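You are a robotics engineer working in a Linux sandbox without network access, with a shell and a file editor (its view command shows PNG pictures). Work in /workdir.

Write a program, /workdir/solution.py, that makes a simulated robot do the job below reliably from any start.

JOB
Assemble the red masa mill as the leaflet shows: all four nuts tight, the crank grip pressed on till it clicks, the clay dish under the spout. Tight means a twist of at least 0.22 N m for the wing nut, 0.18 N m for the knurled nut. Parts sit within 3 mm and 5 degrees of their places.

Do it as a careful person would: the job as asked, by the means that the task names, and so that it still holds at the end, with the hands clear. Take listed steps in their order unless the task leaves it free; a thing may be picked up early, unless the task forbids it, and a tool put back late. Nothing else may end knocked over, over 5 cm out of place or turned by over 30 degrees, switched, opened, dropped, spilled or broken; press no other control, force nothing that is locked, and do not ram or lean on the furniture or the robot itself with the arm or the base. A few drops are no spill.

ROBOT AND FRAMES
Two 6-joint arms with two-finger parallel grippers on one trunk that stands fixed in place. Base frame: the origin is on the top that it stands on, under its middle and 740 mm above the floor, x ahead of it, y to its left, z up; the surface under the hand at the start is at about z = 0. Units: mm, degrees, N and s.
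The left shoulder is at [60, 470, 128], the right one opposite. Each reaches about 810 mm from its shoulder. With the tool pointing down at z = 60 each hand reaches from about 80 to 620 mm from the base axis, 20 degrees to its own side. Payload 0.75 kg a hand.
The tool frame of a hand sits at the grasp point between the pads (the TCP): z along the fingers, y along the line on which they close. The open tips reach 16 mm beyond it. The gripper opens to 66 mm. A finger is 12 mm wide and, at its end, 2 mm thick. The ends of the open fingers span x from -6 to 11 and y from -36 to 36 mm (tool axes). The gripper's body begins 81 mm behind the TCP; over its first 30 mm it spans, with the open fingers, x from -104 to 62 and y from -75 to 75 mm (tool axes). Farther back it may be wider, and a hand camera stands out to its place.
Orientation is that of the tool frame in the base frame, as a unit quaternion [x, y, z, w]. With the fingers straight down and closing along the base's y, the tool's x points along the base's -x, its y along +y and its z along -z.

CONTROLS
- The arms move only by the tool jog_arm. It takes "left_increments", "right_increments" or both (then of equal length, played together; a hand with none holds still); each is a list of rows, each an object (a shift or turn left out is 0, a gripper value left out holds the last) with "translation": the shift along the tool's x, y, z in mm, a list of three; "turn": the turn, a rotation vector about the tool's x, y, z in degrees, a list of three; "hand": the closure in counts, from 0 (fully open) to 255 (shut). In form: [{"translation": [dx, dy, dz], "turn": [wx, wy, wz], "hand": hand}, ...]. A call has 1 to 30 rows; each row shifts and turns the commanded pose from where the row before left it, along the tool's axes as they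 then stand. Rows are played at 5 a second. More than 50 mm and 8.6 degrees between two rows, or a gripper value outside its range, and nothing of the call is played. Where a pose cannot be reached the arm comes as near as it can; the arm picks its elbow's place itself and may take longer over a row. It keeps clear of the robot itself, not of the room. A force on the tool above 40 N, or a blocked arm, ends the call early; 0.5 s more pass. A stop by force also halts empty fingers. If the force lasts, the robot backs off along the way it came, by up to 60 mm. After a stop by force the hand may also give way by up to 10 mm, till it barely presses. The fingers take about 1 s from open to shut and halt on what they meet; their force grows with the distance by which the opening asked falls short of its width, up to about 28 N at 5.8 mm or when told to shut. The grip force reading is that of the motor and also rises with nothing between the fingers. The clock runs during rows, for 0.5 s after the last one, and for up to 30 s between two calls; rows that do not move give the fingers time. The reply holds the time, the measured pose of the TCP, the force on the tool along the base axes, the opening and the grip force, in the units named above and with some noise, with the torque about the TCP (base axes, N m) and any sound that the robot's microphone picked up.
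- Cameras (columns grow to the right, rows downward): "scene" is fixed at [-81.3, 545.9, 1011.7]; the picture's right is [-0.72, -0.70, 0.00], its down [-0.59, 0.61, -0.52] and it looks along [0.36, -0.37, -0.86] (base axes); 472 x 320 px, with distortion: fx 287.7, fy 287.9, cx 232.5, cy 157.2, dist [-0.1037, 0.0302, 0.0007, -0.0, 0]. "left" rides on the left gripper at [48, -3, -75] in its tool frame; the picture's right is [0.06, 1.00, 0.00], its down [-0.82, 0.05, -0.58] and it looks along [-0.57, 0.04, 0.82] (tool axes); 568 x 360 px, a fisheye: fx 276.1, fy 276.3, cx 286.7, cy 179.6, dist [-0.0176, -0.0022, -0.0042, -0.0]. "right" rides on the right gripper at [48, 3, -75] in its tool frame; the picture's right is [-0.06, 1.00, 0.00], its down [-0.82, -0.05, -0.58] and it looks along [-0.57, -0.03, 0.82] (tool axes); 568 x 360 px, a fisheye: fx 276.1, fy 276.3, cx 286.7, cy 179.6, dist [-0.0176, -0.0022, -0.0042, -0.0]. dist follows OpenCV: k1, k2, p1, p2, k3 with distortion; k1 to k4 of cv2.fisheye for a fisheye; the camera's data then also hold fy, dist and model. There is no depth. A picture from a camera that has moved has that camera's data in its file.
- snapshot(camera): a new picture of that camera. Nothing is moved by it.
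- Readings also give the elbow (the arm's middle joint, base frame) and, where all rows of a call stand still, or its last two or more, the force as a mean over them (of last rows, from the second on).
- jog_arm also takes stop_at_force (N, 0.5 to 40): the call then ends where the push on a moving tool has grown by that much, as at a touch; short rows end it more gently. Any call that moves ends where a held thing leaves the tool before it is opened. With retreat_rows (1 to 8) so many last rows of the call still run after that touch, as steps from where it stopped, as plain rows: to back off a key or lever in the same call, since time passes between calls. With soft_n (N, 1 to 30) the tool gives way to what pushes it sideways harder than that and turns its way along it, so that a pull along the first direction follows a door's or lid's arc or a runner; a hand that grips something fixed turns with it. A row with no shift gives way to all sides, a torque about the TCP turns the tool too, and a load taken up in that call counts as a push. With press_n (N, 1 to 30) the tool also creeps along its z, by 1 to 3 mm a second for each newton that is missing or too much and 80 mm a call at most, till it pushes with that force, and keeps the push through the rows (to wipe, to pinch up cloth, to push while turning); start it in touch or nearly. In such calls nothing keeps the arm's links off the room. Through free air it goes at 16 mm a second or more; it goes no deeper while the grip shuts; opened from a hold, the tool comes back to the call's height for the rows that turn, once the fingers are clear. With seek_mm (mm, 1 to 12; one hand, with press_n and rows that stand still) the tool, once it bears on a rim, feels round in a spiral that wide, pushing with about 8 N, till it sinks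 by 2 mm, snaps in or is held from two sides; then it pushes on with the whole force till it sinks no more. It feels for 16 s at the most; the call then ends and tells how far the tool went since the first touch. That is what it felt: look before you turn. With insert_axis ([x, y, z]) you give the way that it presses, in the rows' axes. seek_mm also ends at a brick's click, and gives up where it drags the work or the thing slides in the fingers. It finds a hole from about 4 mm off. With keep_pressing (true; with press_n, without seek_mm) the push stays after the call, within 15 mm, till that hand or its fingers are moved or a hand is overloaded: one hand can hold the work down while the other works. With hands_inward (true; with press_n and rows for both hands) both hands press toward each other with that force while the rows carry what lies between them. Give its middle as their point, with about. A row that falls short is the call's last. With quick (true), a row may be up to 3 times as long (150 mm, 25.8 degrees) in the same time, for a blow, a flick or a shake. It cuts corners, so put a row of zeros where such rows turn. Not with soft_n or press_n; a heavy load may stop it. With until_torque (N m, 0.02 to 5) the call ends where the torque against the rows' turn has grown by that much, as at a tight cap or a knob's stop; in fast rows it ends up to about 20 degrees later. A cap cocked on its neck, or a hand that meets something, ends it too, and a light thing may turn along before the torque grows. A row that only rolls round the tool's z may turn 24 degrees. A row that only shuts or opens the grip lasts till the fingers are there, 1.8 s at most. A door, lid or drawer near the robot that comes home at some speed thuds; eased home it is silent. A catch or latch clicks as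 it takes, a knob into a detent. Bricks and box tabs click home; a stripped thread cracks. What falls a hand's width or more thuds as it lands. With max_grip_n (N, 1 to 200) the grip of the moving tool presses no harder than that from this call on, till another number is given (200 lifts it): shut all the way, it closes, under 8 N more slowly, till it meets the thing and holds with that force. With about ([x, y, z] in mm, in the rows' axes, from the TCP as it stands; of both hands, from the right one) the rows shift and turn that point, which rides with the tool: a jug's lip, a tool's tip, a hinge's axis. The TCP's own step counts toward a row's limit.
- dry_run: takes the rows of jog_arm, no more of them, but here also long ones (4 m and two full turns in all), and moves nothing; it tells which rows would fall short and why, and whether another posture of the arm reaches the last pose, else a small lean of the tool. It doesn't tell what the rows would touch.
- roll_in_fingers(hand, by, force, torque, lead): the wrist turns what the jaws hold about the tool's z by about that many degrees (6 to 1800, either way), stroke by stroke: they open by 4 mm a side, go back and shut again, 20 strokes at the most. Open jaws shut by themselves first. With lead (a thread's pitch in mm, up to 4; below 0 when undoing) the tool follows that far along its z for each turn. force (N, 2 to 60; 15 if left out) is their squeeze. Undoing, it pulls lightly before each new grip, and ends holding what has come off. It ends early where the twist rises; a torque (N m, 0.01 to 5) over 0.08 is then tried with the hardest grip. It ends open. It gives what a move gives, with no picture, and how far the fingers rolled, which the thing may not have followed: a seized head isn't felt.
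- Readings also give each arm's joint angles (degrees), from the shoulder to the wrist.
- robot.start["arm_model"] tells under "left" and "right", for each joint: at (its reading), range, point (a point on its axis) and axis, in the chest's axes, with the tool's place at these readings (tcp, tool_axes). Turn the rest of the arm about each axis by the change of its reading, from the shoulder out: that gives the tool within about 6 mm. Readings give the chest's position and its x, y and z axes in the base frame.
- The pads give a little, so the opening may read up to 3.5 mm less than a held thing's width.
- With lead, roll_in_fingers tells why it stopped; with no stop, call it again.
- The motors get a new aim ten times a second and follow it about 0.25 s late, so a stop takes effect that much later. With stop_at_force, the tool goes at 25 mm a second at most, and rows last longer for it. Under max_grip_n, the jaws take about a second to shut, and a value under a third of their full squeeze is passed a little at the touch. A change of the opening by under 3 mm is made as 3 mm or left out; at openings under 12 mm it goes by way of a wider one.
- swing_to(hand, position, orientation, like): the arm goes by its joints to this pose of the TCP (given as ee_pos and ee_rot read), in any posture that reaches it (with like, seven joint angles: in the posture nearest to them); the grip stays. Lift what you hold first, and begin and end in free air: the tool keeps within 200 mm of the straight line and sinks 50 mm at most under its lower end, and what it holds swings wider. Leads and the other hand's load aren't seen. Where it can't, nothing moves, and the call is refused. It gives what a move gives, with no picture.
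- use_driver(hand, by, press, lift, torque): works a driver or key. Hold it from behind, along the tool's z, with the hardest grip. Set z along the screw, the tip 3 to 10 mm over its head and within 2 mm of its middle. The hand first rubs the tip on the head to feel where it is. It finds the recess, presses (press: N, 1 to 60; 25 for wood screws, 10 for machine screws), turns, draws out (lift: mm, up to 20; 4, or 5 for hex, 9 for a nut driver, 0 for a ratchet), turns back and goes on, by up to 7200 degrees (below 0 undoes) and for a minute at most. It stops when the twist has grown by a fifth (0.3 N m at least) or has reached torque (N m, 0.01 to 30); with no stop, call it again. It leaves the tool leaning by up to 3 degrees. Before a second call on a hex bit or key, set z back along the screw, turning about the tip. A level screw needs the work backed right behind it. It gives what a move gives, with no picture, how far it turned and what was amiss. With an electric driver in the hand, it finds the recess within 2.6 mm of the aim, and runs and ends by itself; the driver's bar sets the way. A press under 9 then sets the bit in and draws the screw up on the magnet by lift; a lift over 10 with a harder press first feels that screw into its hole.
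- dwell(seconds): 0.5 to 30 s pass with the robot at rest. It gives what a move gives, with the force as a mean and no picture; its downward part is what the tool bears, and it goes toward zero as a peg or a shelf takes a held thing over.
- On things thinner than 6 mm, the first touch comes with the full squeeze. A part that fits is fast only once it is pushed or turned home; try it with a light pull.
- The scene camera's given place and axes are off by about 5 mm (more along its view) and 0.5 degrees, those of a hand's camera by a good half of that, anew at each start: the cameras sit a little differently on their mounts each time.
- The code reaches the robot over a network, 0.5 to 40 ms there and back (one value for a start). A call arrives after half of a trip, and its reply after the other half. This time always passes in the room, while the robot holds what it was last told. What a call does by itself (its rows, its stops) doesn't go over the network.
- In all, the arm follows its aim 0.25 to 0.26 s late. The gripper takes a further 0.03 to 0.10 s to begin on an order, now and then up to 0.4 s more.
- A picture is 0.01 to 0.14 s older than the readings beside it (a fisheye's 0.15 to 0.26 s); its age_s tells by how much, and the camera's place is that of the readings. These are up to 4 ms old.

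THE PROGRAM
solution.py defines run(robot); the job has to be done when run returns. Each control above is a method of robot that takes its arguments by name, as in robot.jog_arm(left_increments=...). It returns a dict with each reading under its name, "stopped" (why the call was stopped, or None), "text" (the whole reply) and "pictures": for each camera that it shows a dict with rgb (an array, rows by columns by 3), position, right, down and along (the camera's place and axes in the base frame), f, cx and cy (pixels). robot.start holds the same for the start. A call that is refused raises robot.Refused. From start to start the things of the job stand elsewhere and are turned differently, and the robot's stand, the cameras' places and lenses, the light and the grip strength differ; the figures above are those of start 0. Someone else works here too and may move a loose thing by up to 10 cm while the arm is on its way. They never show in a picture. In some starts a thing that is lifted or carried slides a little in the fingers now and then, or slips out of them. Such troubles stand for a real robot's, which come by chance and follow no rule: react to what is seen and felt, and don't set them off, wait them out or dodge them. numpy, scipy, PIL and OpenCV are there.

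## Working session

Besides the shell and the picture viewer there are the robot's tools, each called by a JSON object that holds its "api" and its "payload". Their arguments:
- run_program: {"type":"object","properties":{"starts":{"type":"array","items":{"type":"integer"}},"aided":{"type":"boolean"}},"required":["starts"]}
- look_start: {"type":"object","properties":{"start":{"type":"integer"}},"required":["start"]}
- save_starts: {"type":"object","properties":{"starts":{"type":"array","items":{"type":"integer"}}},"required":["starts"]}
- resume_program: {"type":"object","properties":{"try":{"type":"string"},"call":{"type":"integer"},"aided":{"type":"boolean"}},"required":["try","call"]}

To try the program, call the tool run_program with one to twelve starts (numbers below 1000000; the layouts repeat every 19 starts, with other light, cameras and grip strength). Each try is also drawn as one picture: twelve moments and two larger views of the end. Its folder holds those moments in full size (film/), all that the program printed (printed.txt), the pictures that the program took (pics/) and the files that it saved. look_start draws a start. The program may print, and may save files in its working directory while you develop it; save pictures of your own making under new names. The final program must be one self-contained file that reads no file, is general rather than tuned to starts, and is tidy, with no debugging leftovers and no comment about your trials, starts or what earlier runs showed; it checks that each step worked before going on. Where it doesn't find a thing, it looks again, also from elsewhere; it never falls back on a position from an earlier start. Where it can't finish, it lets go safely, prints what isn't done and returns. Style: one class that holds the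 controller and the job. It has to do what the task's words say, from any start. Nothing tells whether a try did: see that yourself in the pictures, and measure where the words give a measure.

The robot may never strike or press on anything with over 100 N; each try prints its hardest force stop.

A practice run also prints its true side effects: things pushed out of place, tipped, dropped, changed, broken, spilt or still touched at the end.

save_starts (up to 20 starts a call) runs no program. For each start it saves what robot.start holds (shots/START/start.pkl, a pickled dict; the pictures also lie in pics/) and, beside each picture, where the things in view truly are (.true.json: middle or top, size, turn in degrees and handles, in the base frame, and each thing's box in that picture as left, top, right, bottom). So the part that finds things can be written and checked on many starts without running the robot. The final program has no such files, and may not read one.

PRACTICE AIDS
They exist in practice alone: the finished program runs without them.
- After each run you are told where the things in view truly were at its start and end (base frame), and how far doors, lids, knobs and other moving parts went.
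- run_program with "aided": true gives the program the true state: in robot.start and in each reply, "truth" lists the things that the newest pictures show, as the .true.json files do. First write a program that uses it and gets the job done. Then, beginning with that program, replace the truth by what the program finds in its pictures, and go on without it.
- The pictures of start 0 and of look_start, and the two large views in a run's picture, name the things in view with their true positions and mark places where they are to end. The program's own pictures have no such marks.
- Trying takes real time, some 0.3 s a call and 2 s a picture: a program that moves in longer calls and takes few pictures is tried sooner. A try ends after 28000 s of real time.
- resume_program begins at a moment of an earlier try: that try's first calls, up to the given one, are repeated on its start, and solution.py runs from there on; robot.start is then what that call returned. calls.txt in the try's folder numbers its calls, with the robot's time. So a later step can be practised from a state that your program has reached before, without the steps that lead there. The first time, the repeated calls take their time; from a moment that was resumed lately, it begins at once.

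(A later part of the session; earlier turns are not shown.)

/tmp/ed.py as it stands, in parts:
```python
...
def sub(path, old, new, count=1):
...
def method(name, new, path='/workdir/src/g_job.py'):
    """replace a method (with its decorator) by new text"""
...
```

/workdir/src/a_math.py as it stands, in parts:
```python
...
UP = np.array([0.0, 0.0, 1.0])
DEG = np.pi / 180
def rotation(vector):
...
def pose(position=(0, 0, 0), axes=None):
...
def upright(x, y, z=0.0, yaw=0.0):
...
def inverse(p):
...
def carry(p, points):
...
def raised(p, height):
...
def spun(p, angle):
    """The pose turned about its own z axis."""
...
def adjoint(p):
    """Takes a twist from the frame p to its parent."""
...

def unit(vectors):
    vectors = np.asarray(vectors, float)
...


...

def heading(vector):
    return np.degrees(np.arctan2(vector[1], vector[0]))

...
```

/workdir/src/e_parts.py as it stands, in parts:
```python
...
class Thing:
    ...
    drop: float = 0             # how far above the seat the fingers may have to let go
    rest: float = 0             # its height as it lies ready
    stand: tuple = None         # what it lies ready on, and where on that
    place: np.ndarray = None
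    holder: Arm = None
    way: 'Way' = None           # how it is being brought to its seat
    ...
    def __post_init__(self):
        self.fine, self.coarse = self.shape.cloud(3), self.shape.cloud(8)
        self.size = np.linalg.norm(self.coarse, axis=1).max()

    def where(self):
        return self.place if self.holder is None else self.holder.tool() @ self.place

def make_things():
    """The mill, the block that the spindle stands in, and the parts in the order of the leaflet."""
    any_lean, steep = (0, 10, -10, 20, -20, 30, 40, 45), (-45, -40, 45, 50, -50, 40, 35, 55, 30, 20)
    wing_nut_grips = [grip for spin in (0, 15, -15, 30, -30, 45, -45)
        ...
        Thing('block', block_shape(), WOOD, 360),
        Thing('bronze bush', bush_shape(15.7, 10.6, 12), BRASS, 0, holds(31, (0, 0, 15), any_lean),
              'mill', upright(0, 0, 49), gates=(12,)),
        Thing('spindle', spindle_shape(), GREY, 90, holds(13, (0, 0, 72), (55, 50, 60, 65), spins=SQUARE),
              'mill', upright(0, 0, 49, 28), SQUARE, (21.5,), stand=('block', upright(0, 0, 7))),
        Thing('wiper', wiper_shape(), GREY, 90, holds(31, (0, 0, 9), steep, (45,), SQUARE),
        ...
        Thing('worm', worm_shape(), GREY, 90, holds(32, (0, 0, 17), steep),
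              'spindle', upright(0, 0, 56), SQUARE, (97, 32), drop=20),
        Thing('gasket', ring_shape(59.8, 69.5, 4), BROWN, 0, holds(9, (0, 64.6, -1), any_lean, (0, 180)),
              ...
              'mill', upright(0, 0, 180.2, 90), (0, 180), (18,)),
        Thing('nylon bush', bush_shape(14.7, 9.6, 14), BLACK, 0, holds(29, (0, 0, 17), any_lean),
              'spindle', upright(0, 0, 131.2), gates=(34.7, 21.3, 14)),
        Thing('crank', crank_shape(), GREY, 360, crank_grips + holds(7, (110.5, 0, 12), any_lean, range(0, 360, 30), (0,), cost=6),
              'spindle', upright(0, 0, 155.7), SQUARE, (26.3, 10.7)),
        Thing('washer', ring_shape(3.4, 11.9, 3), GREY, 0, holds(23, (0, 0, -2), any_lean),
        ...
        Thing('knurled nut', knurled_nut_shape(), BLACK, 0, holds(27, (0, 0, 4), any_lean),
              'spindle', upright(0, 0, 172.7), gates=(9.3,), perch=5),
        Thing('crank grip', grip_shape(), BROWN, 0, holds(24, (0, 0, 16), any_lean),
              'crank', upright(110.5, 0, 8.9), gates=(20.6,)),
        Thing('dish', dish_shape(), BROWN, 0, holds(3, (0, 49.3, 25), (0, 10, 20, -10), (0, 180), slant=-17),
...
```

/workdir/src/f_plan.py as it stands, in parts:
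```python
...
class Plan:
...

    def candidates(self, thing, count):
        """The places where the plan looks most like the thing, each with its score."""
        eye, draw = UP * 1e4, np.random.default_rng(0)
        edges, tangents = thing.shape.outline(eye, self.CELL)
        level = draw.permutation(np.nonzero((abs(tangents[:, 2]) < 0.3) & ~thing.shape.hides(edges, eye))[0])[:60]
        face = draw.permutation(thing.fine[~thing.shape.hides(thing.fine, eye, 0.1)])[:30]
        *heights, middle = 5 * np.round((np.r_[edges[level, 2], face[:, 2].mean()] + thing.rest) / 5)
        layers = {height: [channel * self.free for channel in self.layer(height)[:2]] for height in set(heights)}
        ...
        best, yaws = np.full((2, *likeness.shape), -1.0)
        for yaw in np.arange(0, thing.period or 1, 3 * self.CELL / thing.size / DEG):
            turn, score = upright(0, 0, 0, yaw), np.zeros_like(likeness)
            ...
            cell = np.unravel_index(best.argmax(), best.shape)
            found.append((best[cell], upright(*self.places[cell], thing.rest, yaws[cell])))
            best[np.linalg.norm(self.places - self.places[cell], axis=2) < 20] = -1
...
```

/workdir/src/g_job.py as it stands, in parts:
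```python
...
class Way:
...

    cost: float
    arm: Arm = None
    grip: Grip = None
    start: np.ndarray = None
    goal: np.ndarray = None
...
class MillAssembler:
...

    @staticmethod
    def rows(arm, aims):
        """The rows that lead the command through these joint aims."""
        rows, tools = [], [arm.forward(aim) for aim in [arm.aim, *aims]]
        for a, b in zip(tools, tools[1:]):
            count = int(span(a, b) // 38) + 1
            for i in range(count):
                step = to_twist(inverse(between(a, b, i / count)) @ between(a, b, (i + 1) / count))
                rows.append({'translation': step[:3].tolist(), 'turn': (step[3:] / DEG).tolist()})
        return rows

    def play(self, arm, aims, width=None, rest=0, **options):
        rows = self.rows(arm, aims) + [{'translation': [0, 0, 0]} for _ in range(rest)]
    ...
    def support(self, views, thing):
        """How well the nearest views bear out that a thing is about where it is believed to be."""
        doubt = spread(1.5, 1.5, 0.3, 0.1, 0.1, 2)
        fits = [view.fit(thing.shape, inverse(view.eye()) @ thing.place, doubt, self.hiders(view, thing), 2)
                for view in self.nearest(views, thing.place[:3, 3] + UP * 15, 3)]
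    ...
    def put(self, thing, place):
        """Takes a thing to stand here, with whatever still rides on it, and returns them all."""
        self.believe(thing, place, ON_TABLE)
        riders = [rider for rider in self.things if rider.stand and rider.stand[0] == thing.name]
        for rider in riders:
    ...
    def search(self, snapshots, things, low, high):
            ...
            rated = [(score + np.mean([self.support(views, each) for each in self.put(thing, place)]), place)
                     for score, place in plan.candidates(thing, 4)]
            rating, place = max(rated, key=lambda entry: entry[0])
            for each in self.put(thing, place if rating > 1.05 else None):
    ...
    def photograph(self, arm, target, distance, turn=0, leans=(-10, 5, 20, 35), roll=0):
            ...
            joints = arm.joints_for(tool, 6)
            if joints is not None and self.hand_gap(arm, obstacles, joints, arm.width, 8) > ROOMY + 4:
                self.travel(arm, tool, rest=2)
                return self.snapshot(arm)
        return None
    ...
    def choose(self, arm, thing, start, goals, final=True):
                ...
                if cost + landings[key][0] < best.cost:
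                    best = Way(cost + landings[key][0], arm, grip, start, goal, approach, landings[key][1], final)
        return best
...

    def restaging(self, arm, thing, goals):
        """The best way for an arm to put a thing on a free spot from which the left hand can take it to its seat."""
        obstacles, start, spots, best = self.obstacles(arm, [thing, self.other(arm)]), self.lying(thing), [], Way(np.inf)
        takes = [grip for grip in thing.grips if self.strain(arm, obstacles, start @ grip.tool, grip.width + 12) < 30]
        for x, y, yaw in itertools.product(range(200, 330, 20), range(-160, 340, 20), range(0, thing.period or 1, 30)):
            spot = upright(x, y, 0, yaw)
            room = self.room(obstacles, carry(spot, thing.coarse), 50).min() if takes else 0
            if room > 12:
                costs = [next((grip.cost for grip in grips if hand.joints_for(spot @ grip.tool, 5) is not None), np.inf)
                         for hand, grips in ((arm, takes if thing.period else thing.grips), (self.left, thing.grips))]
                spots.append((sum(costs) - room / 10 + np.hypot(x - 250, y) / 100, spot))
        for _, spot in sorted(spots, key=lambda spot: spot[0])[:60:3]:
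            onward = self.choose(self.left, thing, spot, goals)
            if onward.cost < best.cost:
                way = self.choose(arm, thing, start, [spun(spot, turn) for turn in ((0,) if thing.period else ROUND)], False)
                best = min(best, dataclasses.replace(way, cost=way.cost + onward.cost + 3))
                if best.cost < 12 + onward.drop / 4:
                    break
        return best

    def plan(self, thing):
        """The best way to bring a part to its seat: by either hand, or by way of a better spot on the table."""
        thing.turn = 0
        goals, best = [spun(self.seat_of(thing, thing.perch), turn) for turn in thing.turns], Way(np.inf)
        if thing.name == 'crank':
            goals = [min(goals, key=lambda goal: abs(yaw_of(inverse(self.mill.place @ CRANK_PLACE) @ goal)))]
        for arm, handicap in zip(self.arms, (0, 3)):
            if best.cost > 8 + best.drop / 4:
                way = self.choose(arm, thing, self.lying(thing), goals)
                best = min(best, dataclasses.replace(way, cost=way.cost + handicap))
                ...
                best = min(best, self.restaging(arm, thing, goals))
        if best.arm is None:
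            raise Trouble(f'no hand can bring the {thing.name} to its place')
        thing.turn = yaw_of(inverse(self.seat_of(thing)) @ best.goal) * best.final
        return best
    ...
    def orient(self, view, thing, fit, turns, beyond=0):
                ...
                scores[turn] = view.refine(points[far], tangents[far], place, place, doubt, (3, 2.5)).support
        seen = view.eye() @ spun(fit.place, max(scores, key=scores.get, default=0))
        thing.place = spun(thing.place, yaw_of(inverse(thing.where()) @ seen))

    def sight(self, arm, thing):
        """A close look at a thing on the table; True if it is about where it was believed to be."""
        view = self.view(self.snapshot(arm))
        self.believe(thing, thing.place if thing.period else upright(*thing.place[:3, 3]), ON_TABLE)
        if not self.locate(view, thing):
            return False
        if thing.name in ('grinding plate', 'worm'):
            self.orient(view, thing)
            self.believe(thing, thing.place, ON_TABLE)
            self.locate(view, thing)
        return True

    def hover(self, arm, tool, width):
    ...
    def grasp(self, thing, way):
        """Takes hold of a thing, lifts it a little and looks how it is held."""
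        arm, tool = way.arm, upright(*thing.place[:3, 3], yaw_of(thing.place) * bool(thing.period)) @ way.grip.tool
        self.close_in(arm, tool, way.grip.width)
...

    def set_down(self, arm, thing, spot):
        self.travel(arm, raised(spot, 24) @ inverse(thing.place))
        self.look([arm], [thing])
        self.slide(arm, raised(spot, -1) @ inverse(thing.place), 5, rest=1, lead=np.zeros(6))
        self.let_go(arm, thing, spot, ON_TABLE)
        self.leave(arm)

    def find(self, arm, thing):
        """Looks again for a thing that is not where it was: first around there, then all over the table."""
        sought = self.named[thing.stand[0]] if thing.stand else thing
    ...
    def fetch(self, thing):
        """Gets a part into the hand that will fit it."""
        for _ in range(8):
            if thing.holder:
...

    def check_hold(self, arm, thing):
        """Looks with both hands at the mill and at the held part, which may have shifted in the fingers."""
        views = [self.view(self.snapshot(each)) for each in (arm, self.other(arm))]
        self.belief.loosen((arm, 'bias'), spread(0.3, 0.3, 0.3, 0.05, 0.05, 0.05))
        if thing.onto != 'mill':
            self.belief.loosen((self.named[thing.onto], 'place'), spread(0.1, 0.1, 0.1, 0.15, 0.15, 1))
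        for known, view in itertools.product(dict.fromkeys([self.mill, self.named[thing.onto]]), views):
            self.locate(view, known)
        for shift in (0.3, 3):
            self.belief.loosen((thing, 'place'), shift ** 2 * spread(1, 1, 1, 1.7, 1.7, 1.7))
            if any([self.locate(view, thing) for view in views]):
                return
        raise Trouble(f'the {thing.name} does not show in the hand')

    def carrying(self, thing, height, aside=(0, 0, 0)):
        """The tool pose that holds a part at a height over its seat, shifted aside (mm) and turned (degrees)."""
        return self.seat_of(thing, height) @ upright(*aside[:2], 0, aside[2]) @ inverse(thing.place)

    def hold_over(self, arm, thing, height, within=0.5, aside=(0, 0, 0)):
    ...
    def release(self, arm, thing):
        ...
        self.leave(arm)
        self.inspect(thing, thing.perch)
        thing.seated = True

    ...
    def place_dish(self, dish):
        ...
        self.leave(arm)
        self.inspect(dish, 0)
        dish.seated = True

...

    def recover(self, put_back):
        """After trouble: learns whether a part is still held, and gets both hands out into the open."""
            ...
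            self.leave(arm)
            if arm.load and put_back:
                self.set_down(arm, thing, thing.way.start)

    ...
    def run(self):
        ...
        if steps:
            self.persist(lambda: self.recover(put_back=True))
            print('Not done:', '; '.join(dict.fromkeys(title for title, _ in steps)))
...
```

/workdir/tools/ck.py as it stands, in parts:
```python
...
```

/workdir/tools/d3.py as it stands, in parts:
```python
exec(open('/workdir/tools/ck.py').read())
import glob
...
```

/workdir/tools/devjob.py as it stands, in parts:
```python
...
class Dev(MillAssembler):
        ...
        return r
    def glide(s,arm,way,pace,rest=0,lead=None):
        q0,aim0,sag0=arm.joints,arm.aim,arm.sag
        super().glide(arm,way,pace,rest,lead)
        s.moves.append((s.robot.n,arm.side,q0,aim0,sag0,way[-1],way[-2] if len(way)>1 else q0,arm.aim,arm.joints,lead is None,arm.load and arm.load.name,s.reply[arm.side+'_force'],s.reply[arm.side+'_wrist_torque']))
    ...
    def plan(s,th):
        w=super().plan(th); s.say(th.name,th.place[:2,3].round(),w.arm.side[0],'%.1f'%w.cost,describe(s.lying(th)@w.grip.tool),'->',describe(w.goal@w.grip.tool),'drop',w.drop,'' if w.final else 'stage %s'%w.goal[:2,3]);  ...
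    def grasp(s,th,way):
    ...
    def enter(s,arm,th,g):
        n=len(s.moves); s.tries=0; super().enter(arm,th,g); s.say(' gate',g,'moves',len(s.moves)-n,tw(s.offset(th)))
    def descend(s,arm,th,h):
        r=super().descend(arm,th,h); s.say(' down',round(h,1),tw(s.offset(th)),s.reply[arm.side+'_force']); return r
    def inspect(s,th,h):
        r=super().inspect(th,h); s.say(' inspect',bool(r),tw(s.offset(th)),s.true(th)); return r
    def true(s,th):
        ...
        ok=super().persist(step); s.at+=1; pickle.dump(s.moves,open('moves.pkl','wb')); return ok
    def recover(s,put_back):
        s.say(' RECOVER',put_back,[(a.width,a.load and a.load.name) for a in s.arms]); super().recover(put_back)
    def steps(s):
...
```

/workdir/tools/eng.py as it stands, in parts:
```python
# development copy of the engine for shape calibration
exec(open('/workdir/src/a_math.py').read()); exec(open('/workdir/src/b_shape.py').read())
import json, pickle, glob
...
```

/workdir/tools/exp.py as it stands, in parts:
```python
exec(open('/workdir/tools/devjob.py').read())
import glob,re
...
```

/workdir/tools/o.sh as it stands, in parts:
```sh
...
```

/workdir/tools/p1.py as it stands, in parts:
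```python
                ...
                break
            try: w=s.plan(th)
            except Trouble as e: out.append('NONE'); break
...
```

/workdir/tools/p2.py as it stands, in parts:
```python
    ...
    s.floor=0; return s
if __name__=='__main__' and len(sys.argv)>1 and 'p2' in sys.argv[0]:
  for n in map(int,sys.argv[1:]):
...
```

```bash
cd /workdir; cat > /tmp/e3.py <<'EOF'
exec(open('/workdir/tools/ed.py').read())
P='/workdir/src/e_parts.py'; F='/workdir/src/f_plan.py'; A='/workdir/src/a_math.py'
sub(G,"""        seen = view.eye() @ spun(fit.place, max(scores, key=scores.get, default=0))
        thing.place = spun(thing.place, yaw_of(inverse(thing.where()) @ seen))""",
"""        best = max(scores, key=lambda turn: sum(score * np.exp(-(turn - at) ** 2 / 2) for at, score in scores.items()), default=0)
        thing.place = spun(thing.place, yaw_of(inverse(thing.where()) @ view.eye() @ spun(fit.place, best)))""")
# --- resting poses
sub(A,'''def unit(vectors):''','''def seen_from(p, covariance):
    """A covariance along the base's axes, along those of a pose."""
    turn = adjoint(pose(axes=p[:3, :3].T))
    return turn @ covariance @ turn.T


def unit(vectors):''')
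sub(P,"""    stand: tuple = None         # what it lies ready on, and where on that
""","""    stand: tuple = None         # what it lies ready on, and where on that
    tilts: tuple = ()           # the angles at which it may come to lie when it falls over
""")
sub(P,"""        self.size = np.linalg.norm(self.coarse, axis=1).max()
""","""        self.size = np.linalg.norm(self.coarse, axis=1).max()
        turns = [rotation((tilt * DEG, 0, 0)) for tilt in (0, *self.tilts)]
        self.poses = [pose(-UP * (self.fine @ turn[2]).min(), turn) for turn in turns]
""")
sub(P,"any_lean, steep = (0, 10, -10, 20, -20, 30, 40, 45),","any_lean, steep = (0, 10, -10, 20, -20, 30, 40, 45, -35, -45),")
sub(P,"""holds(31, (0, 0, 15), any_lean),
              'mill', upright(0, 0, 49), gates=(12,)),""","""holds(31, (0, 0, 15), any_lean) + holds(21, (0, 0, 3), (135, -135), cost=9),
              'mill', upright(0, 0, 49), gates=(12,), tilts=(67, 90, 180)),""")
sub(P,"""holds(29, (0, 0, 17), any_lean),
              'spindle', upright(0, 0, 131.2), gates=(34.7, 21.3, 14)),""","""holds(29, (0, 0, 17), any_lean) + holds(19, (0, 0, 4), (135, -135), cost=9),
              'spindle', upright(0, 0, 131.2), gates=(34.7, 21.3, 14), tilts=(70, 90, 180)),""")
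sub(P,"SQUARE, (97, 32), drop=20),","SQUARE, (97, 32), drop=20, tilts=(90,)),")
sub(P,"gates=(9.3,), perch=5),","gates=(9.3,), perch=5, tilts=(90,)),")
sub(P,"gates=(20.6,)),","gates=(20.6,), tilts=(86,)),")
sub(F,'''    def candidates(self, thing, count):
        """The places where the plan looks most like the thing, each with its score."""
        eye, draw = UP * 1e4, np.random.default_rng(0)
        edges, tangents = thing.shape.outline(eye, self.CELL)
        level = draw.permutation(np.nonzero((abs(tangents[:, 2]) < 0.3) & ~thing.shape.hides(edges, eye))[0])[:60]
        face = draw.permutation(thing.fine[~thing.shape.hides(thing.fine, eye, 0.1)])[:30]
''','''    def candidates(self, thing, rest, count):
        """The places where the plan looks most like the thing in a resting pose, each with its score."""
        eye, draw = rest[2, :3] * 1e4, np.random.default_rng(0)
        edges, tangents = thing.shape.outline(eye, self.CELL)
        level = draw.permutation(np.nonzero((abs(tangents @ rest[2, :3]) < 0.45) & ~thing.shape.hides(edges, eye))[0])[:60]
        edges, tangents = carry(rest, edges), tangents @ rest[:3, :3].T
        face = carry(rest, draw.permutation(thing.fine[~thing.shape.hides(thing.fine, eye, 0.1)])[:30])
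''')
sub(F,"for yaw in np.arange(0, thing.period or 1, 3 * self.CELL / thing.size / DEG):","for yaw in np.arange(0, 360 if on_its_side(rest) else thing.period or 1, 3 * self.CELL / thing.size / DEG):")
sub(F,"upright(*self.places[cell], thing.rest, yaws[cell])))","upright(*self.places[cell], thing.rest, yaws[cell]) @ rest))")
sub(A,'''def heading(vector):''','''def on_its_side(p):
    return abs(p[2, 2]) < 0.7


def heading(vector):''')
sub(G,"        doubt = spread(1.5, 1.5, 0.3, 0.1, 0.1, 2)\n","        doubt = seen_from(thing.place, spread(1.5, 1.5, 0.3, 0.1, 0.1, 6 if on_its_side(thing.place) else 2))\n")
sub(G,"""        self.believe(thing, place, ON_TABLE)
        riders""","""        self.believe(thing, place, ON_TABLE if place is None else seen_from(place, ON_TABLE))
        riders""")
sub(G,"""                     for score, place in plan.candidates(thing, 4)]
            rating, place = max(rated, key=lambda entry: entry[0])""",
"""                     for rest in (thing.poses if thing.way else thing.poses[:1]) for score, place in plan.candidates(thing, rest, 4)]
            rating, place = max(rated, key=lambda entry: entry[0])""")
method('lying','''
    @staticmethod
    def lying(thing):
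        """Where a thing lies, taken as resting squarely on its support; a round one as not turned about its axis."""
        rest = min(thing.poses, key=lambda rest: abs(tilt_of(rest) - tilt_of(thing.place)))
        yaw = heading(thing.place[:3, 2]) + 90 if on_its_side(rest) else yaw_of(thing.place) * bool(thing.period)
        return upright(*thing.place[:2, 3], thing.stand[1][2, 3] if thing.stand else thing.rest, yaw) @ rest

    def squared(self, thing):
        """The same at the height at which it was seen, which makes up for the arm's own error."""
        return pose(thing.place[:3, 3], self.lying(thing)[:3, :3])
''')
method('sight','''
    def sight(self, arm, thing):
        """A close look at a thing on the table; True if it is about where it was believed to be."""
        view = self.view(self.snapshot(arm))
        self.put(thing, self.squared(thing))
        fit = self.locate(view, thing)
        if fit and thing.name in ('grinding plate', 'worm') and not on_its_side(thing.place):
            self.orient(view, thing, fit, range(-45, 45, 3))
            self.put(thing, thing.place)
            self.locate(view, thing)
        return bool(fit)
''')
sub(G,"arm, tool = way.arm, upright(*thing.place[:3, 3], yaw_of(thing.place) * bool(thing.period)) @ way.grip.tool","arm, tool = way.arm, self.squared(thing) @ way.grip.tool")
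method('set_down','''
    def set_down(self, arm, thing, spot):
        self.travel(arm, raised(spot, 24) @ inverse(thing.place))
        self.look([arm], [thing])
        self.slide(arm, raised(spot, -1) @ inverse(thing.place), 5, rest=1, lead=np.zeros(6))
        self.let_go(arm, thing, spot, seen_from(spot, ON_TABLE))
        thing.rest = carry(spot, thing.fine)[:, 2].min()
        self.leave(arm)
''')
method('check_hold','''
    def check_hold(self, arm, thing):
        """Looks with both hands at the mill and at the held part, which may have shifted in the fingers."""
        views = [self.view(self.snapshot(each)) for each in (arm, self.other(arm))]
        self.belief.loosen((arm, 'bias'), spread(0.3, 0.3, 0.3, 0.05, 0.05, 0.05))
        if thing.onto != 'mill':
            self.belief.loosen((self.named[thing.onto], 'place'), spread(0.1, 0.1, 0.1, 0.15, 0.15, 1))
        for known, view in itertools.product(dict.fromkeys([self.mill, self.named[thing.onto]]), views):
            self.locate(view, known)
        for shift in (0.3, 3):
            self.belief.loosen((thing, 'place'), shift ** 2 * spread(1, 1, 1, 1.7, 1.7, 1.7))
            near, far = (self.locate(view, thing) for view in views)
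            if far and thing.name == 'upper plate':
                self.orient(views[1], thing, far, np.arange(-6, 6.1, 0.5), beyond=75)
            if near or far:
                return
        raise Trouble(f'the {thing.name} does not show in the hand')
''')
method('inspect','''
    def ratings(self, views, thing, heights):
        """How well the views bear out that a part sits at each of these heights over its seat."""
        for view in views:
            self.locate(view, self.mill)
        fits = [[view.fit(thing.shape, inverse(view.eye()) @ self.seat_of(thing, height), spread(1, 1, 1.5, 1.5, 1.5, 3),
                          self.hiders(view, thing), 2) for view in views] for height in heights]
        return np.array([max([fit.support for fit in row if fit], default=0) for row in fits])

    def inspect(self, thing):
        """Makes sure that a part that was let go has come to rest on its seat, and is neither hung up over it nor gone."""
        heights = np.arange(thing.perch, max(thing.perch, thing.way.drop) + 13, 6)
        for turn in (None, 25, -25):
            snapshots = map(self.snapshot, self.arms) if turn is None else [self.photograph(self.left, thing.place[:3, 3], 220, turn)]
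            views = [self.view(snapshot) for snapshot in snapshots if snapshot]
            ratings = self.ratings(views, thing, heights)
            if ratings[0] > max(0.3, ratings.max() - 0.1):
                self.believe(thing, self.seat_of(thing, thing.perch), spread(0.7, 0.7, 0.7, thing.wobble, thing.wobble, 4))
                for view in views:
                    self.locate(view, thing)
                return
        if ratings.max() < 0.35:
            self.put(thing, None)
            raise Trouble(f'the {thing.name} does not show on its seat')
        self.put(thing, self.seat_of(thing, heights[ratings.argmax()]))
        thing.rest = thing.place[2, 3]
        raise Trouble(f'the {thing.name} hangs over its seat')
''')
sub(G,"        self.inspect(thing, thing.perch)\n","        self.inspect(thing)\n")
sub(G,"""        self.inspect(dish, 0)
        dish.seated = True""","""        self.inspect(dish)
        dish.seated = True""")
sub(P,"""    rest: float = 0             # its height""","""    wobble: float = 0.3         # by how many degrees it may lean on its seat
    rest: float = 0             # its height""")
sub(P,"SQUARE, (21.5,), stand=","SQUARE, (21.5,), wobble=1.5, stand=")
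sub(P,"SQUARE, (26.3, 10.7)),","SQUARE, (26.3, 10.7), wobble=2),")
sub(G,'''        """Gets a part into the hand that will fit it."""
''','''        """Gets a part into the hand that will fit it. A grip that came to nothing before is taken less readily."""
        if thing.way and not thing.holder:
            thing.grips = [grip._replace(cost=grip.cost + 2 * (span(grip.tool, thing.way.grip.tool) < 100)) for grip in thing.grips]
''')
method('restaging','''
    def restaging(self, arm, thing, goals):
        """The best way for an arm to put a thing on a free spot from which the left hand can take it to its seat.

        A thing that stands on its head is only laid on its side."""
        obstacles, start, spots, best = self.obstacles(arm, [thing, self.other(arm)]), self.lying(thing), [], Way(np.inf)
        takes = [grip for grip in thing.grips if self.strain(arm, obstacles, start @ grip.tool, grip.width + 12) < 30]
        overturned = start[2, 2] < -0.7
        rest, period = (thing.poses[-2], 360) if overturned else (thing.poses[0], thing.period)
        for x, y, yaw in itertools.product(range(200, 330, 20), range(-160, 340, 20), range(0, period or 1, 30)):
            spot = upright(x, y, 0, yaw) @ rest
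            room = self.room(obstacles, carry(spot, thing.coarse), 50).min() if takes else 0
            if room > 12:
                costs = [next((grip.cost for grip in grips if hand.joints_for(spot @ grip.tool, 5) is not None), np.inf)
                         for hand, grips in ((arm, takes if period else thing.grips), (self.left, thing.grips))]
                spots.append((sum(costs) - room / 10 + np.hypot(x - 250, y) / 100, spot))
        for _, spot in sorted(spots, key=lambda spot: spot[0])[:60:3]:
            onward = self.choose(self.left, thing, spot, goals)
            if onward.cost < best.cost:
                way = self.choose(arm, thing, start, [spun(spot, turn) for turn in ((0,) if thing.period else ROUND)], False)
                best = min(best, dataclasses.replace(way, cost=way.cost + onward.cost + 3))
                if best.cost < 12 + onward.drop / 4 + min(grip.cost for grip in takes):
                    break
        return best
''')
sub(G,"            if best.cost > 8 + best.drop / 4:\n","            if best.cost > 8 + best.drop / 4 and tilt_of(thing.place) < 30:\n")
sub(G,"            if arm.load and put_back:\n","            if arm.load and (giving_up or put_back and thing.name != 'spindle'):\n")
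sub(G,"def recover(self, put_back):","def recover(self, put_back=False, giving_up=False):")
sub(G,"self.persist(lambda: self.recover(put_back=True))","self.persist(lambda: self.recover(giving_up=True))\n            self.persist(steps[-1][1])")
D='/workdir/tools/devjob.py'
sub(D,"""    def inspect(s,th,h):
        r=super().inspect(th,h); s.say(' inspect',bool(r),tw(s.offset(th)),s.true(th)); return r""",
"""    def inspect(s,th):
        super().inspect(th); s.say(' inspect',tw(s.offset(th)),s.true(th))
    def ratings(s,views,th,hs):
        r=super().ratings(views,th,hs); s.say(' ratings',(r*100).astype(int)); return r
    def rub(s,arm,th,h,radius,*a):
        b=s.offset(th)[2,3]; r=super().rub(arm,th,h,radius,*a); s.rubs=getattr(s,'rubs',[])+['%.0f>%.0f'%(b,r)]; s.log('  rub',radius,round(b,1),'->',round(r,1)); return r
    def orient(s,view,th,*a,**k):
        p=th.place; super().orient(view,th,*a,**k); s.log('  orient',round(yaw_of(inverse(p)@th.place),1))""")
sub(D,"n=len(s.moves); s.tries=0; super().enter(arm,th,g); s.say(' gate',g,'moves',len(s.moves)-n,tw(s.offset(th)))","""n=len(s.moves); s.rubs=[]
        try: super().enter(arm,th,g)
        finally: s.say(' gate',g,'moves',len(s.moves)-n,' '.join(s.rubs[-12:]),tw(s.offset(th)))""")
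sub(D,"r=super().descend(arm,th,h); s.say(' down',round(h,1),","s.rubs=[]; r=super().descend(arm,th,h); s.say(' down',round(h,1),' '.join(s.rubs),")
sub(D,"""    def recover(s,put_back):
        s.say(' RECOVER',put_back,[(a.width,a.load and a.load.name) for a in s.arms]); super().recover(put_back)""","""    def recover(s,**k):
        s.say(' RECOVER',k,[(a.width,a.load and a.load.name) for a in s.arms]); super().recover(**k)""")
sub(D,"""    def glide(s,arm,way,pace,rest=0,lead=None):
        q0,aim0,sag0=arm.joints,arm.aim,arm.sag
        super().glide(arm,way,pace,rest,lead)""","""    def glide(s,arm,way,pace,rest=0,lead=None,led=1):
        q0,aim0,sag0=arm.joints,arm.aim,arm.sag
        super().glide(arm,way,pace,rest,lead,led)""")
EOF
python3 /tmp/e3.py; sed -n 1,200p runs/051_start3/out.txt | cut -c1-150 | head -30; grep -n "held\|jog_arm" runs/051_start3/log.txt | head; sed -n 50,70p runs/051_start3/calls.txt | cut -c1-150
```

```text
[44 80s] ck 01 call 44 cpu 26 real 127
[44 80s] bronze bush [175.  49.] l 2.1 10@-150 -> 10@-14 drop 0.0 
Trouble: the left arm stopped: stopped in row 8 (left hand): the held thing left the tool; the commanded pose is now the measured one
[55 120s]  RECOVER False [(0.0, 'bronze bush'), (66.0, None)]
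[59 124s]  FIND bronze bush
[83 165s]  found [233.7 138.3  -0.4] yaw -0.0 tilt 0.0
[83 165s] bronze bush [234. 138.] l 1.7 0@-150 -> 0@-29 drop 0.0 
[86 174s]  FIND bronze bush
Trouble: the bronze bush is nowhere to be seen
[114 222s]  RECOVER True [(42.9, None), (66.0, None)]
[118 227s]  FIND bronze bush
Trouble: the bronze bush is nowhere to be seen
[142 267s]  RECOVER False [(53.1, None), (66.0, None)]
[146 271s]  FIND bronze bush
Trouble: the bronze bush is nowhere to be seen
[170 312s]  RECOVER True [(63.0, None), (66.0, None)]
[174 317s]  FIND bronze bush
Trouble: the bronze bush is nowhere to be seen
[198 356s] ck 02 call 198 cpu 57 real 500
[198 356s]  RECOVER True [(66.0, None), (66.0, None)]
Not done: fitting the bronze bush; fitting the spindle; fitting the wiper; fitting the grinding plate; fitting the worm; fitting the gasket; fitting t
VERDICT [('bronze bush', [240.0, 137.0, 13.0], -9.0, 67, -7.0), ('mill spindle', [182.0, -322.0, 98.0], 7.0, 0, -101.0), ('masa wiper', [255.0, 166.0,
110:[53 117s] held 29.7 [ 1.5  0.3  0.2 -1.9 -0.5  0.1]
111:[54 120s] jog_arm stopped in row 8 (left hand): the held thing left the tool; the commanded pose is now the measured one {"left joints allow a turn about the tool's z of": [130.0, -220.0]} left joints allow a turn about the tool's z of: [130.0, -220.0]|stopped in row 8 (left hand): the held thing left the tool; the commanded pose is now the measured one
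50 113.6 s jog_arm
51 114.7 s jog_arm
52 116.7 s jog_arm
53 116.7 s snapshot
54 119.6 s jog_arm
55 120.3 s swing_to
56 121.1 s swing_to
57 122.0 s jog_arm
58 122.8 s swing_to
59 123.6 s jog_arm
60 128.1 s jog_arm
61 132.2 s jog_arm
62 132.2 s snapshot
63 134.9 s jog_arm
64 134.9 s snapshot
65 137.7 s jog_arm
66 137.8 s snapshot
67 140.7 s jog_arm
68 140.7 s snapshot
69 143.5 s jog_arm
70 143.5 s snapshot
```

```bash
cd /workdir; cat > tools/d4.py <<'EOF'
exec(open('/workdir/tools/ck.py').read())
import glob
def snaps(s,run,lo,hi):
    out=[]
    for f in sorted(glob.glob(f'/workdir/runs/{run}/pics/*.png')):
        no=int(f.split('/')[-1].split('_')[0])
        if lo<=no<=hi and 'scene' not in f:
            p=json.load(open(f[:-4]+'.json')); p['rgb']=cv2.imread(f)[:,:,::-1]
            arm=s.left if 'left' in f.split('/')[-1] else s.right
            out.append((p,arm,arm.solve(camera_pose(p)@inverse(arm.given_mount)),66.0))
    return out
def rate(s,sn,th,low,high):
    views=[s.view(x) for x in sn]; plan=Plan(views,low,high); p0=th.place; s.put(th,None)
    for t in s.things:
        if t.place is not None:
            pts=carry(t.place,t.fine); plan.strike(pts[pts[:,2]<45])
    for rest in th.poses:
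        t0=time.time(); r=[]
        for score,place in plan.candidates(th,rest,4):
            s.put(th,place); r.append((round(score+s.support(views,th),2),round(score,2),place[:2,3].round().tolist(),round(heading(place[:3,2]))))
        print(' ',th.name,round(tilt_of(rest)),sorted(r)[::-1][:2],'%.1fs'%(time.time()-t0))
    th.place=p0
if __name__=='__main__':
    s=ck('051_start3','01'); print(sorted(os.listdir('/workdir/runs/051_start3/pics'))[::2][:50])
    rate(s,snaps(s,'051_start3',int(sys.argv[1]),int(sys.argv[2])),s.named['bronze bush'],*TABLE)
EOF
python3 tools/d4.py 66 100
```

```text
['000_left.json', '000_right.json', '000_scene.json', '006_right.json', '008_right.json', '011_right.json', '013_right.json', '016_right.json', '020_left.json', '022_left.json', '025_left.json', '027_left.json', '030_left.json', '032_left.json', '035_left.json', '037_left.json', '041_left.json', '044_left.json', '048_right.json', '050_right.json', '053_right.json', '055_right.json', '061_left.json', '067_left.json', '078_right.json', '080_right.json', '082_right.json', '085_right.json', '087_right.json', '091_left.json', '093_left.json', '095_left.json', '098_left.json', '100_left.json', '102_left.json', '106_left.json', '109_left.json', '111_left.json', '115_right.json', '117_right.json', '119_right.json', '121_right.json', '124_right.json', '127_left.json', '129_left.json', '132_left.json', '134_left.json', '136_left.json', '138_left.json', '146_right.json']
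  bronze bush 0 [(np.float64(0.97), np.float64(0.89), [162.0, 41.0], 0), (np.float64(0.96), np.float64(0.76), [240.0, 137.0], 0)] 1.0s
  bronze bush 67 [(np.float64(1.17), np.float64(0.8), [245.0, 145.0], -143), (np.float64(1.07), np.float64(0.99), [144.0, 34.0], 26)] 3.3s
  bronze bush 90 [(np.float64(0.93), np.float64(0.85), [143.0, 41.0], 16), (np.float64(0.93), np.float64(0.77), [245.0, 134.0], -165)] 1.6s
  bronze bush 180 [(np.float64(1.09), np.float64(0.88), [233.0, 131.0], -90), (np.float64(0.91), np.float64(0.83), [149.0, 43.0], -90)] 0.8s
```

```bash
cd /workdir; python3 tools/mont.py v/a.png 2 1.0 runs/051_start3/pics/098_left.png runs/051_start3/pics/100_left.png runs/051_start3/pics/106_left.png runs/051_start3/pics/109_left.png; grep -o "('bronze[^)]*)\|('wing[^)]*)" runs/051_start3/out.txt
```

```text
missing []
('bronze bush', [240.0, 137.0, 13.0], -9.0, 67, -7.0)
('wing nut0', [229.0, -12.0, 10.0], 0.0, 0, 8.0)
('wing nut1', [167.0, -57.0, 10.0], 0.0, 0, 9.0)
('wing nut2', [90.0, -20.0, 10.0], 0.0, 0, -4.0)
```

View /workdir/v/a.png

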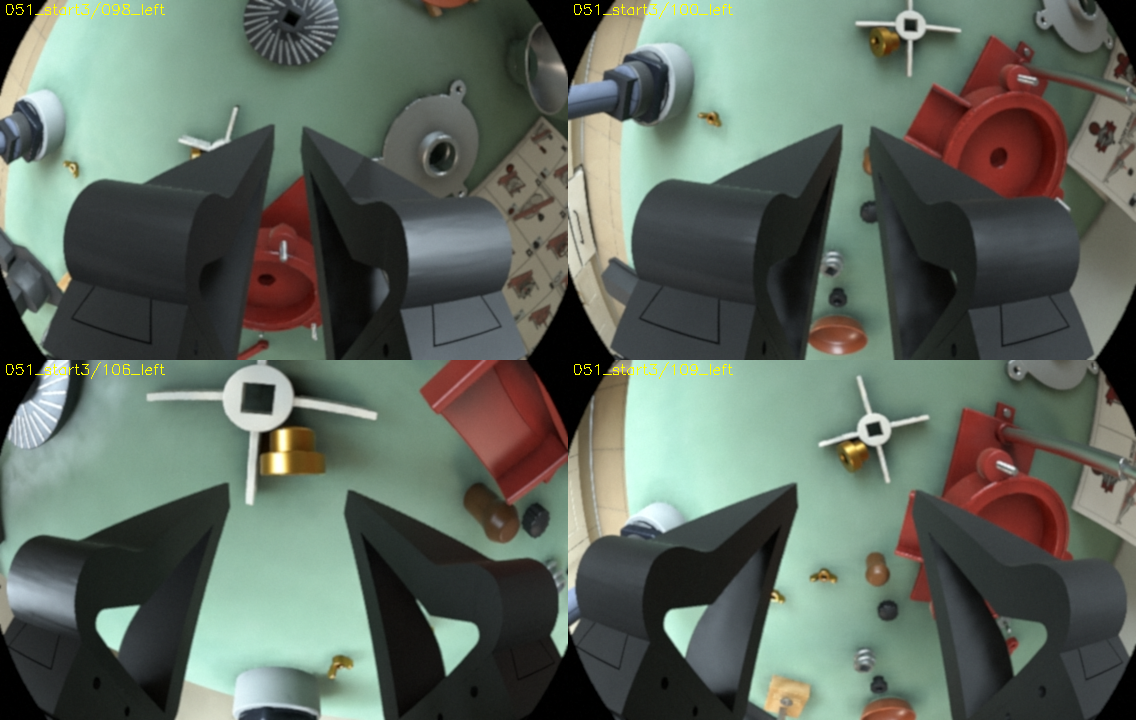

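```bash
cd /workdir; cat > /tmp/e4.py <<'EOF'
exec(open('/workdir/tools/ed.py').read())
sub(G,"                self.travel(arm, tool, rest=2)\n                return self.snapshot(arm)","                self.travel(arm, tool, OPEN, rest=2)\n                return self.snapshot(arm)")
sub(G,"self.hand_gap(arm, obstacles, joints, arm.width, 8) > ROOMY + 4:","self.hand_gap(arm, obstacles, joints, OPEN, 8) > ROOMY + 4:")
sub(G,"    cost: float\n    arm: Arm = None\n","    cost: float\n    arm: Arm = None\n    thing: Thing = None\n")
sub(G,"best = Way(cost + landings[key][0], arm, grip,","best = Way(cost + landings[key][0], arm, thing, grip,")
sub(G,"            onward = self.choose(self.left, thing, spot, goals)\n","            onward = self.choose(self.left, thing, spot, goals) if goals else Way(0)\n")
sub(G,"from which the left hand can take it to its seat.","from which the left hand can take it to a goal, if it has any.")
sub(G,"""        if best.arm is None:
            raise Trouble(f'no hand can bring the {thing.name} to its place')
        thing.turn""","""        if best.arm is None:
            return self.clearing(thing)
        thing.turn""")
sub(G,"    def plan(self, thing):",'''    def clearing(self, thing):
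        """The best way to take a loose neighbour away from a part that the fingers cannot get at."""
        surface = cKDTree(carry(thing.place, thing.fine))
        gaps = {near: surface.query(carry(near.place, near.fine))[0].min() for near in self.things[2:]
                if near is not thing and near.place is not None and not near.seated and not near.stand}
        for near, arm in itertools.product(sorted(gaps, key=gaps.get), self.arms):
            if gaps[near] < 40 and (way := self.restaging(arm, near, [])).arm:
                return way
        raise Trouble(f'no hand can bring the {thing.name} to its place')

    def plan(self, thing):''')
method('fetch','''
    def take(self, way):
        """Goes for a thing, which ends in the hand unless it has been moved."""
        arm, thing, width = way.arm, way.thing, way.grip.width + 12
        thing.way = way
        self.park(self.other(arm))
        self.travel(arm, self.hover(arm, way.start @ way.grip.tool, width), width, rest=2)
        if not self.sight(arm, thing):
            self.find(arm, thing)
        elif span(way.start, self.lying(thing)) < 35:
            self.grasp(thing, way)

    def fetch(self, thing):
        """Gets a part into the hand that will fit it. A grip that came to nothing before is taken less readily."""
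        if thing.way and not thing.holder:
            thing.grips = [grip._replace(cost=grip.cost + 2 * (span(grip.tool, thing.way.grip.tool) < 100)) for grip in thing.grips]
        for _ in range(10):
            for arm in self.arms:
                if arm.load and not arm.load.way.final:
                    self.set_down(arm, arm.load, arm.load.way.goal)
            if thing.holder:
                return thing.holder
            if thing.place is None:
                self.find(self.left, thing)
            self.take(self.plan(thing))
        raise Trouble(f'the {thing.name} does not stay where it is seen')
''')
D='/workdir/tools/devjob.py'
sub(D,"w=super().plan(th); s.say(th.name,","w=super().plan(th); th=w.thing; s.say(th.name,")
sub(D,"'stage %s'%w.goal[:2,3]","'stage %s tilt %.0f>%.0f'%(w.goal[:2,3].round(),tilt_of(w.start),tilt_of(w.goal))")
EOF
python3 /tmp/e4.py; sed -i 's/def snaps(s,run,lo,hi):/def snaps(s,run,lo,hi,w=43.0):/; s/inverse(arm.given_mount)),66.0))/inverse(arm.given_mount)),w if arm is s.left else 66.0))/' tools/d4.py; python3 - <<'EOF'
import re
t=open('/workdir/tools/d4.py').read()
t=t.replace("views=[s.view(x) for x in sn]; plan","views=[s.view(x) for x in sn]\n    for v in views: v.blot(carry(inverse(v.eye())@s.mill.place,s.mill.fine))\n    plan").replace("round(score+s.support(views,th),2),round(score,2)","round(float(score+s.support(views,th)),2),round(float(score),2)")
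open('/workdir/tools/d4.py','w').write(t)
EOF
python3 tools/d4.py 115 138; python3 tools/d4.py 109 111;  python3 tools/d4.py 6 32
```

```text
['000_left.json', '000_right.json', '000_scene.json', '006_right.json', '008_right.json', '011_right.json', '013_right.json', '016_right.json', '020_left.json', '022_left.json', '025_left.json', '027_left.json', '030_left.json', '032_left.json', '035_left.json', '037_left.json', '041_left.json', '044_left.json', '048_right.json', '050_right.json', '053_right.json', '055_right.json', '061_left.json', '067_left.json', '078_right.json', '080_right.json', '082_right.json', '085_right.json', '087_right.json', '091_left.json', '093_left.json', '095_left.json', '098_left.json', '100_left.json', '102_left.json', '106_left.json', '109_left.json', '111_left.json', '115_right.json', '117_right.json', '119_right.json', '121_right.json', '124_right.json', '127_left.json', '129_left.json', '132_left.json', '134_left.json', '136_left.json', '138_left.json', '146_right.json']
  bronze bush 0 [(1.01, 0.72, [240.0, 137.0], 0), (0.63, 0.46, [222.0, 128.0], 0)] 1.0s
  bronze bush 67 [(1.36, 0.8, [243.0, 146.0], -143), (0.97, 0.7, [245.0, 122.0], 121)] 2.6s
  bronze bush 90 [(1.05, 0.77, [240.0, 145.0], -122), (0.95, 0.73, [240.0, 122.0], 111)] 0.9s
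  bronze bush 180 [(1.03, 0.84, [233.0, 131.0], -90), (0.68, 0.49, [242.0, 533.0], -90)] 0.4s
['000_left.json', '000_right.json', '000_scene.json', '006_right.json', '008_right.json', '011_right.json', '013_right.json', '016_right.json', '020_left.json', '022_left.json', '025_left.json', '027_left.json', '030_left.json', '032_left.json', '035_left.json', '037_left.json', '041_left.json', '044_left.json', '048_right.json', '050_right.json', '053_right.json', '055_right.json', '061_left.json', '067_left.json', '078_right.json', '080_right.json', '082_right.json', '085_right.json', '087_right.json', '091_left.json', '093_left.json', '095_left.json', '098_left.json', '100_left.json', '102_left.json', '106_left.json', '109_left.json', '111_left.json', '115_right.json', '117_right.json', '119_right.json', '121_right.json', '124_right.json', '127_left.json', '129_left.json', '132_left.json', '134_left.json', '136_left.json', '138_left.json', '146_right.json']
  bronze bush 0 [(1.0, 0.68, [240.0, 137.0], 0), (0.61, 0.36, [228.0, -7.0], 0)] 0.5s
  bronze bush 67 [(1.21, 0.73, [243.0, 146.0], -143), (0.91, 0.66, [243.0, 121.0], 111)] 2.3s
  bronze bush 90 [(0.94, 0.72, [224.0, 142.0], -27), (0.91, 0.68, [245.0, 134.0], -165)] 1.2s
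  bronze bush 180 [(0.97, 0.71, [240.0, 131.0], -90), (0.86, 0.5, [293.0, 4.0], -90)] 0.4s
['000_left.json', '000_right.json', '000_scene.json', '006_right.json', '008_right.json', '011_right.json', '013_right.json', '016_right.json', '020_left.json', '022_left.json', '025_left.json', '027_left.json', '030_left.json', '032_left.json', '035_left.json', '037_left.json', '041_left.json', '044_left.json', '048_right.json', '050_right.json', '053_right.json', '055_right.json', '061_left.json', '067_left.json', '078_right.json', '080_right.json', '082_right.json', '085_right.json', '087_right.json', '091_left.json', '093_left.json', '095_left.json', '098_left.json', '100_left.json', '102_left.json', '106_left.json', '109_left.json', '111_left.json', '115_right.json', '117_right.json', '119_right.json', '121_right.json', '124_right.json', '127_left.json', '129_left.json', '132_left.json', '134_left.json', '136_left.json', '138_left.json', '146_right.json']
  bronze bush 0 [(2.06, 1.34, [174.0, 50.0], 0), (0.6, 0.46, [183.0, 32.0], 0)] 1.1s
  bronze bush 67 [(1.35, 0.99, [177.0, 34.0], 100), (1.26, 0.95, [173.0, 62.0], -79)] 3.2s
  bronze bush 90 [(1.25, 0.92, [179.0, 37.0], 100), (1.2, 0.91, [177.0, 62.0], -91)] 1.5s
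  bronze bush 180 [(1.65, 1.26, [173.0, 46.0], -90), (0.63, 0.45, [242.0, 533.0], -90)] 0.6s
```

```bash
cd /workdir; cat > solution.py <<'EOF'
exec(open('/workdir/tools/exp.py').read(),globals())
@quiet
def run(robot,box):
    s=begin(robot,box,'/workdir/runs/051_start3/ck_01.pkl'); s.until=2; s.run()
EOF
python3 -c "
exec(open('/workdir/tools/exp.py').read())
print('ok')"; sed -i 's/w=s.plan(th)$/w=s.plan(th)/' tools/p1.py
```

```text
ok
```

{"api": "resume_program", "payload": {"try": "051_start3", "call": 44, "aided": true}}

```text
start 3: the program ran to its end; ended at 118 s after 26 calls; force stops 0; side effects: none; picture: runs/056_start3/film.png
truly, at the start (base frame, mm): bronze bush middle [177.0, 49.0, 11.0], turned -76.0 degrees; mill spindle middle [182.0, -322.0, 98.0], turned -101.0 degrees; masa wiper middle [255.0, 161.0, 9.0], turned -62.0 degrees; grinding plate middle [206.0, 324.0, 12.0], turned -74.0 degrees; corn hopper middle [442.0, 559.0, 35.0], turned -63.0 degrees; feed worm middle [305.0, -147.0, 17.0], turned -101.0 degrees; ring gasket middle [248.0, 516.0, 16.0], turned -105.0 degrees; upper plate middle [452.0, 352.0, 15.0], turned -90.0 degrees; bearing bridge middle [572.0, -218.0, 7.0], turned -84.0 degrees; nylon bush middle [343.0, -216.0, 12.0], turned -99.0 degrees; mill crank middle [500.0, -6.0, 15.0], turned -76.0 degrees; crank washer middle [191.0, -273.0, 39.0], turned -101.0 degrees; clay dish middle [383.0, -310.0, 19.0], turned -88.0 degrees; wing nut middle [229.0, -12.0, 10.0], turned 8.0 degrees; wing nut middle [167.0, -57.0, 10.0], turned 9.0 degrees; wing nut middle [90.0, -20.0, 10.0], turned -4.0 degrees
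truly, at the end (base frame, mm): bronze bush middle [395.0, 90.0, 60.0], turned 57.0 degrees; mill spindle middle [182.0, -322.0, 98.0], turned -101.0 degrees; masa wiper middle [255.0, 161.0, 9.0], turned -62.0 degrees; grinding plate middle [206.0, 324.0, 12.0], turned -74.0 degrees; corn hopper middle [442.0, 559.0, 35.0], turned -63.0 degrees; feed worm middle [305.0, -147.0, 17.0], turned -101.0 degrees; ring gasket middle [248.0, 516.0, 16.0], turned -105.0 degrees; upper plate middle [452.0, 352.0, 15.0], turned -90.0 degrees; bearing bridge middle [572.0, -218.0, 7.0], turned -84.0 degrees; nylon bush middle [343.0, -216.0, 12.0], turned -99.0 degrees; mill crank middle [500.0, -6.0, 15.0], turned -76.0 degrees; crank washer middle [191.0, -273.0, 39.0], turned -101.0 degrees; clay dish middle [383.0, -310.0, 19.0], turned -88.0 degrees; wing nut middle [229.0, -12.0, 10.0], turned 8.0 degrees; knurled nut middle [318.0, -53.0, 9.0], turned -100.0 degrees; crank grip middle [287.0, 16.0, 21.0], turned -53.0 degrees
0 troubles; The mill is assembled. / VERDICT [('mill spindle', [182.0, -322.0, 98.0], 7.0, 0, -101.0), ('masa wiper', [255.0, 161.0, 9.0], 0.0, 0,  /
```

```bash
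cd /workdir; tools/o.sh 056_start3; cat > solution.py <<'EOF'
exec(open('/workdir/tools/exp.py').read(),globals())
@quiet
def run(robot,box):
    s=begin(robot,box,'/workdir/runs/051_start3/ck_01.pkl'); s.until=4
    th=s.things[2]; th.way=s.plan(th); s.put(th,None); s.recover(); s.run()
EOF
```

```text
[0 80s] bronze bush [175. 49.] l 2.1 10@-150 -> 10@-14 drop 0 
[18 113s] gate 12 mv 3 [0.5 0.2 5. 0.1 0. 0.2]
[19 114s] down -2 [0.2 -0.2 1.7 -0. 0.3 0.1] [-0.1, -0.5, 5.3]
[23 117s] ratings [66 62 56]
[23 117s] inspect [-0.4 -0.6 0.7 0. -0. -0.] [([395, 90], [49, 71], 57, 0)]
The mill is assembled.
```

{"api": "resume_program", "payload": {"try": "051_start3", "call": 54, "aided": true}}

```text
start 3: the program ran to its end; ended at 406 s after 164 calls; force stops 0; side effects: none; picture: runs/057_start3/film.png
truly, at the start (base frame, mm): bronze bush middle [177.0, 49.0, 11.0], turned -76.0 degrees; mill spindle middle [182.0, -322.0, 98.0], turned -101.0 degrees; masa wiper middle [255.0, 161.0, 9.0], turned -62.0 degrees; grinding plate middle [206.0, 324.0, 12.0], turned -74.0 degrees; corn hopper middle [442.0, 559.0, 35.0], turned -63.0 degrees; feed worm middle [305.0, -147.0, 17.0], turned -101.0 degrees; ring gasket middle [248.0, 516.0, 16.0], turned -105.0 degrees; upper plate middle [452.0, 352.0, 15.0], turned -90.0 degrees; bearing bridge middle [572.0, -218.0, 7.0], turned -84.0 degrees; nylon bush middle [343.0, -216.0, 12.0], turned -99.0 degrees; mill crank middle [500.0, -6.0, 15.0], turned -76.0 degrees; crank washer middle [191.0, -273.0, 39.0], turned -101.0 degrees; clay dish middle [383.0, -310.0, 19.0], turned -88.0 degrees; wing nut middle [229.0, -12.0, 10.0], turned 8.0 degrees; wing nut middle [167.0, -57.0, 10.0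], turned 9.0 degrees; wing nut middle [90.0, -20.0, 10.0], turned -4.0 degrees
truly, at the end (base frame, mm): bronze bush middle [397.0, 90.0, 67.0], turned 58.0 degrees; mill spindle middle [182.0, -322.0, 98.0], turned -101.0 degrees; masa wiper middle [255.0, 161.0, 9.0], turned -62.0 degrees; grinding plate middle [206.0, 324.0, 12.0], turned -74.0 degrees; corn hopper middle [442.0, 559.0, 35.0], turned -63.0 degrees; feed worm middle [305.0, -147.0, 17.0], turned -101.0 degrees; ring gasket middle [248.0, 516.0, 16.0], turned -105.0 degrees; upper plate middle [452.0, 352.0, 15.0], turned -90.0 degrees; bearing bridge middle [572.0, -218.0, 7.0], turned -84.0 degrees; nylon bush middle [343.0, -216.0, 12.0], turned -99.0 degrees; mill crank middle [500.0, -6.0, 15.0], turned -76.0 degrees; crank washer middle [191.0, -273.0, 39.0], turned -101.0 degrees; clay dish middle [383.0, -310.0, 19.0], turned -88.0 degrees; wing nut middle [229.0, -12.0, 10.0], turned 8.0 degrees; wing nut middle [167.0, -57.0, 10.0], turned 9.0 degrees; wing nut middle [90.0, -20.0, 10.0], turned -4.0 degrees
10 troubles; Not done: fitting the bronze bush; fitting the spindle; fitting the wiper / VERDICT [('bronze bush', [397.0, 90.0, 67.0], 47.0, 27, 58.0), ('mill spindle', [182.0, -322.0, 98.0], 7.0, 0, /
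```

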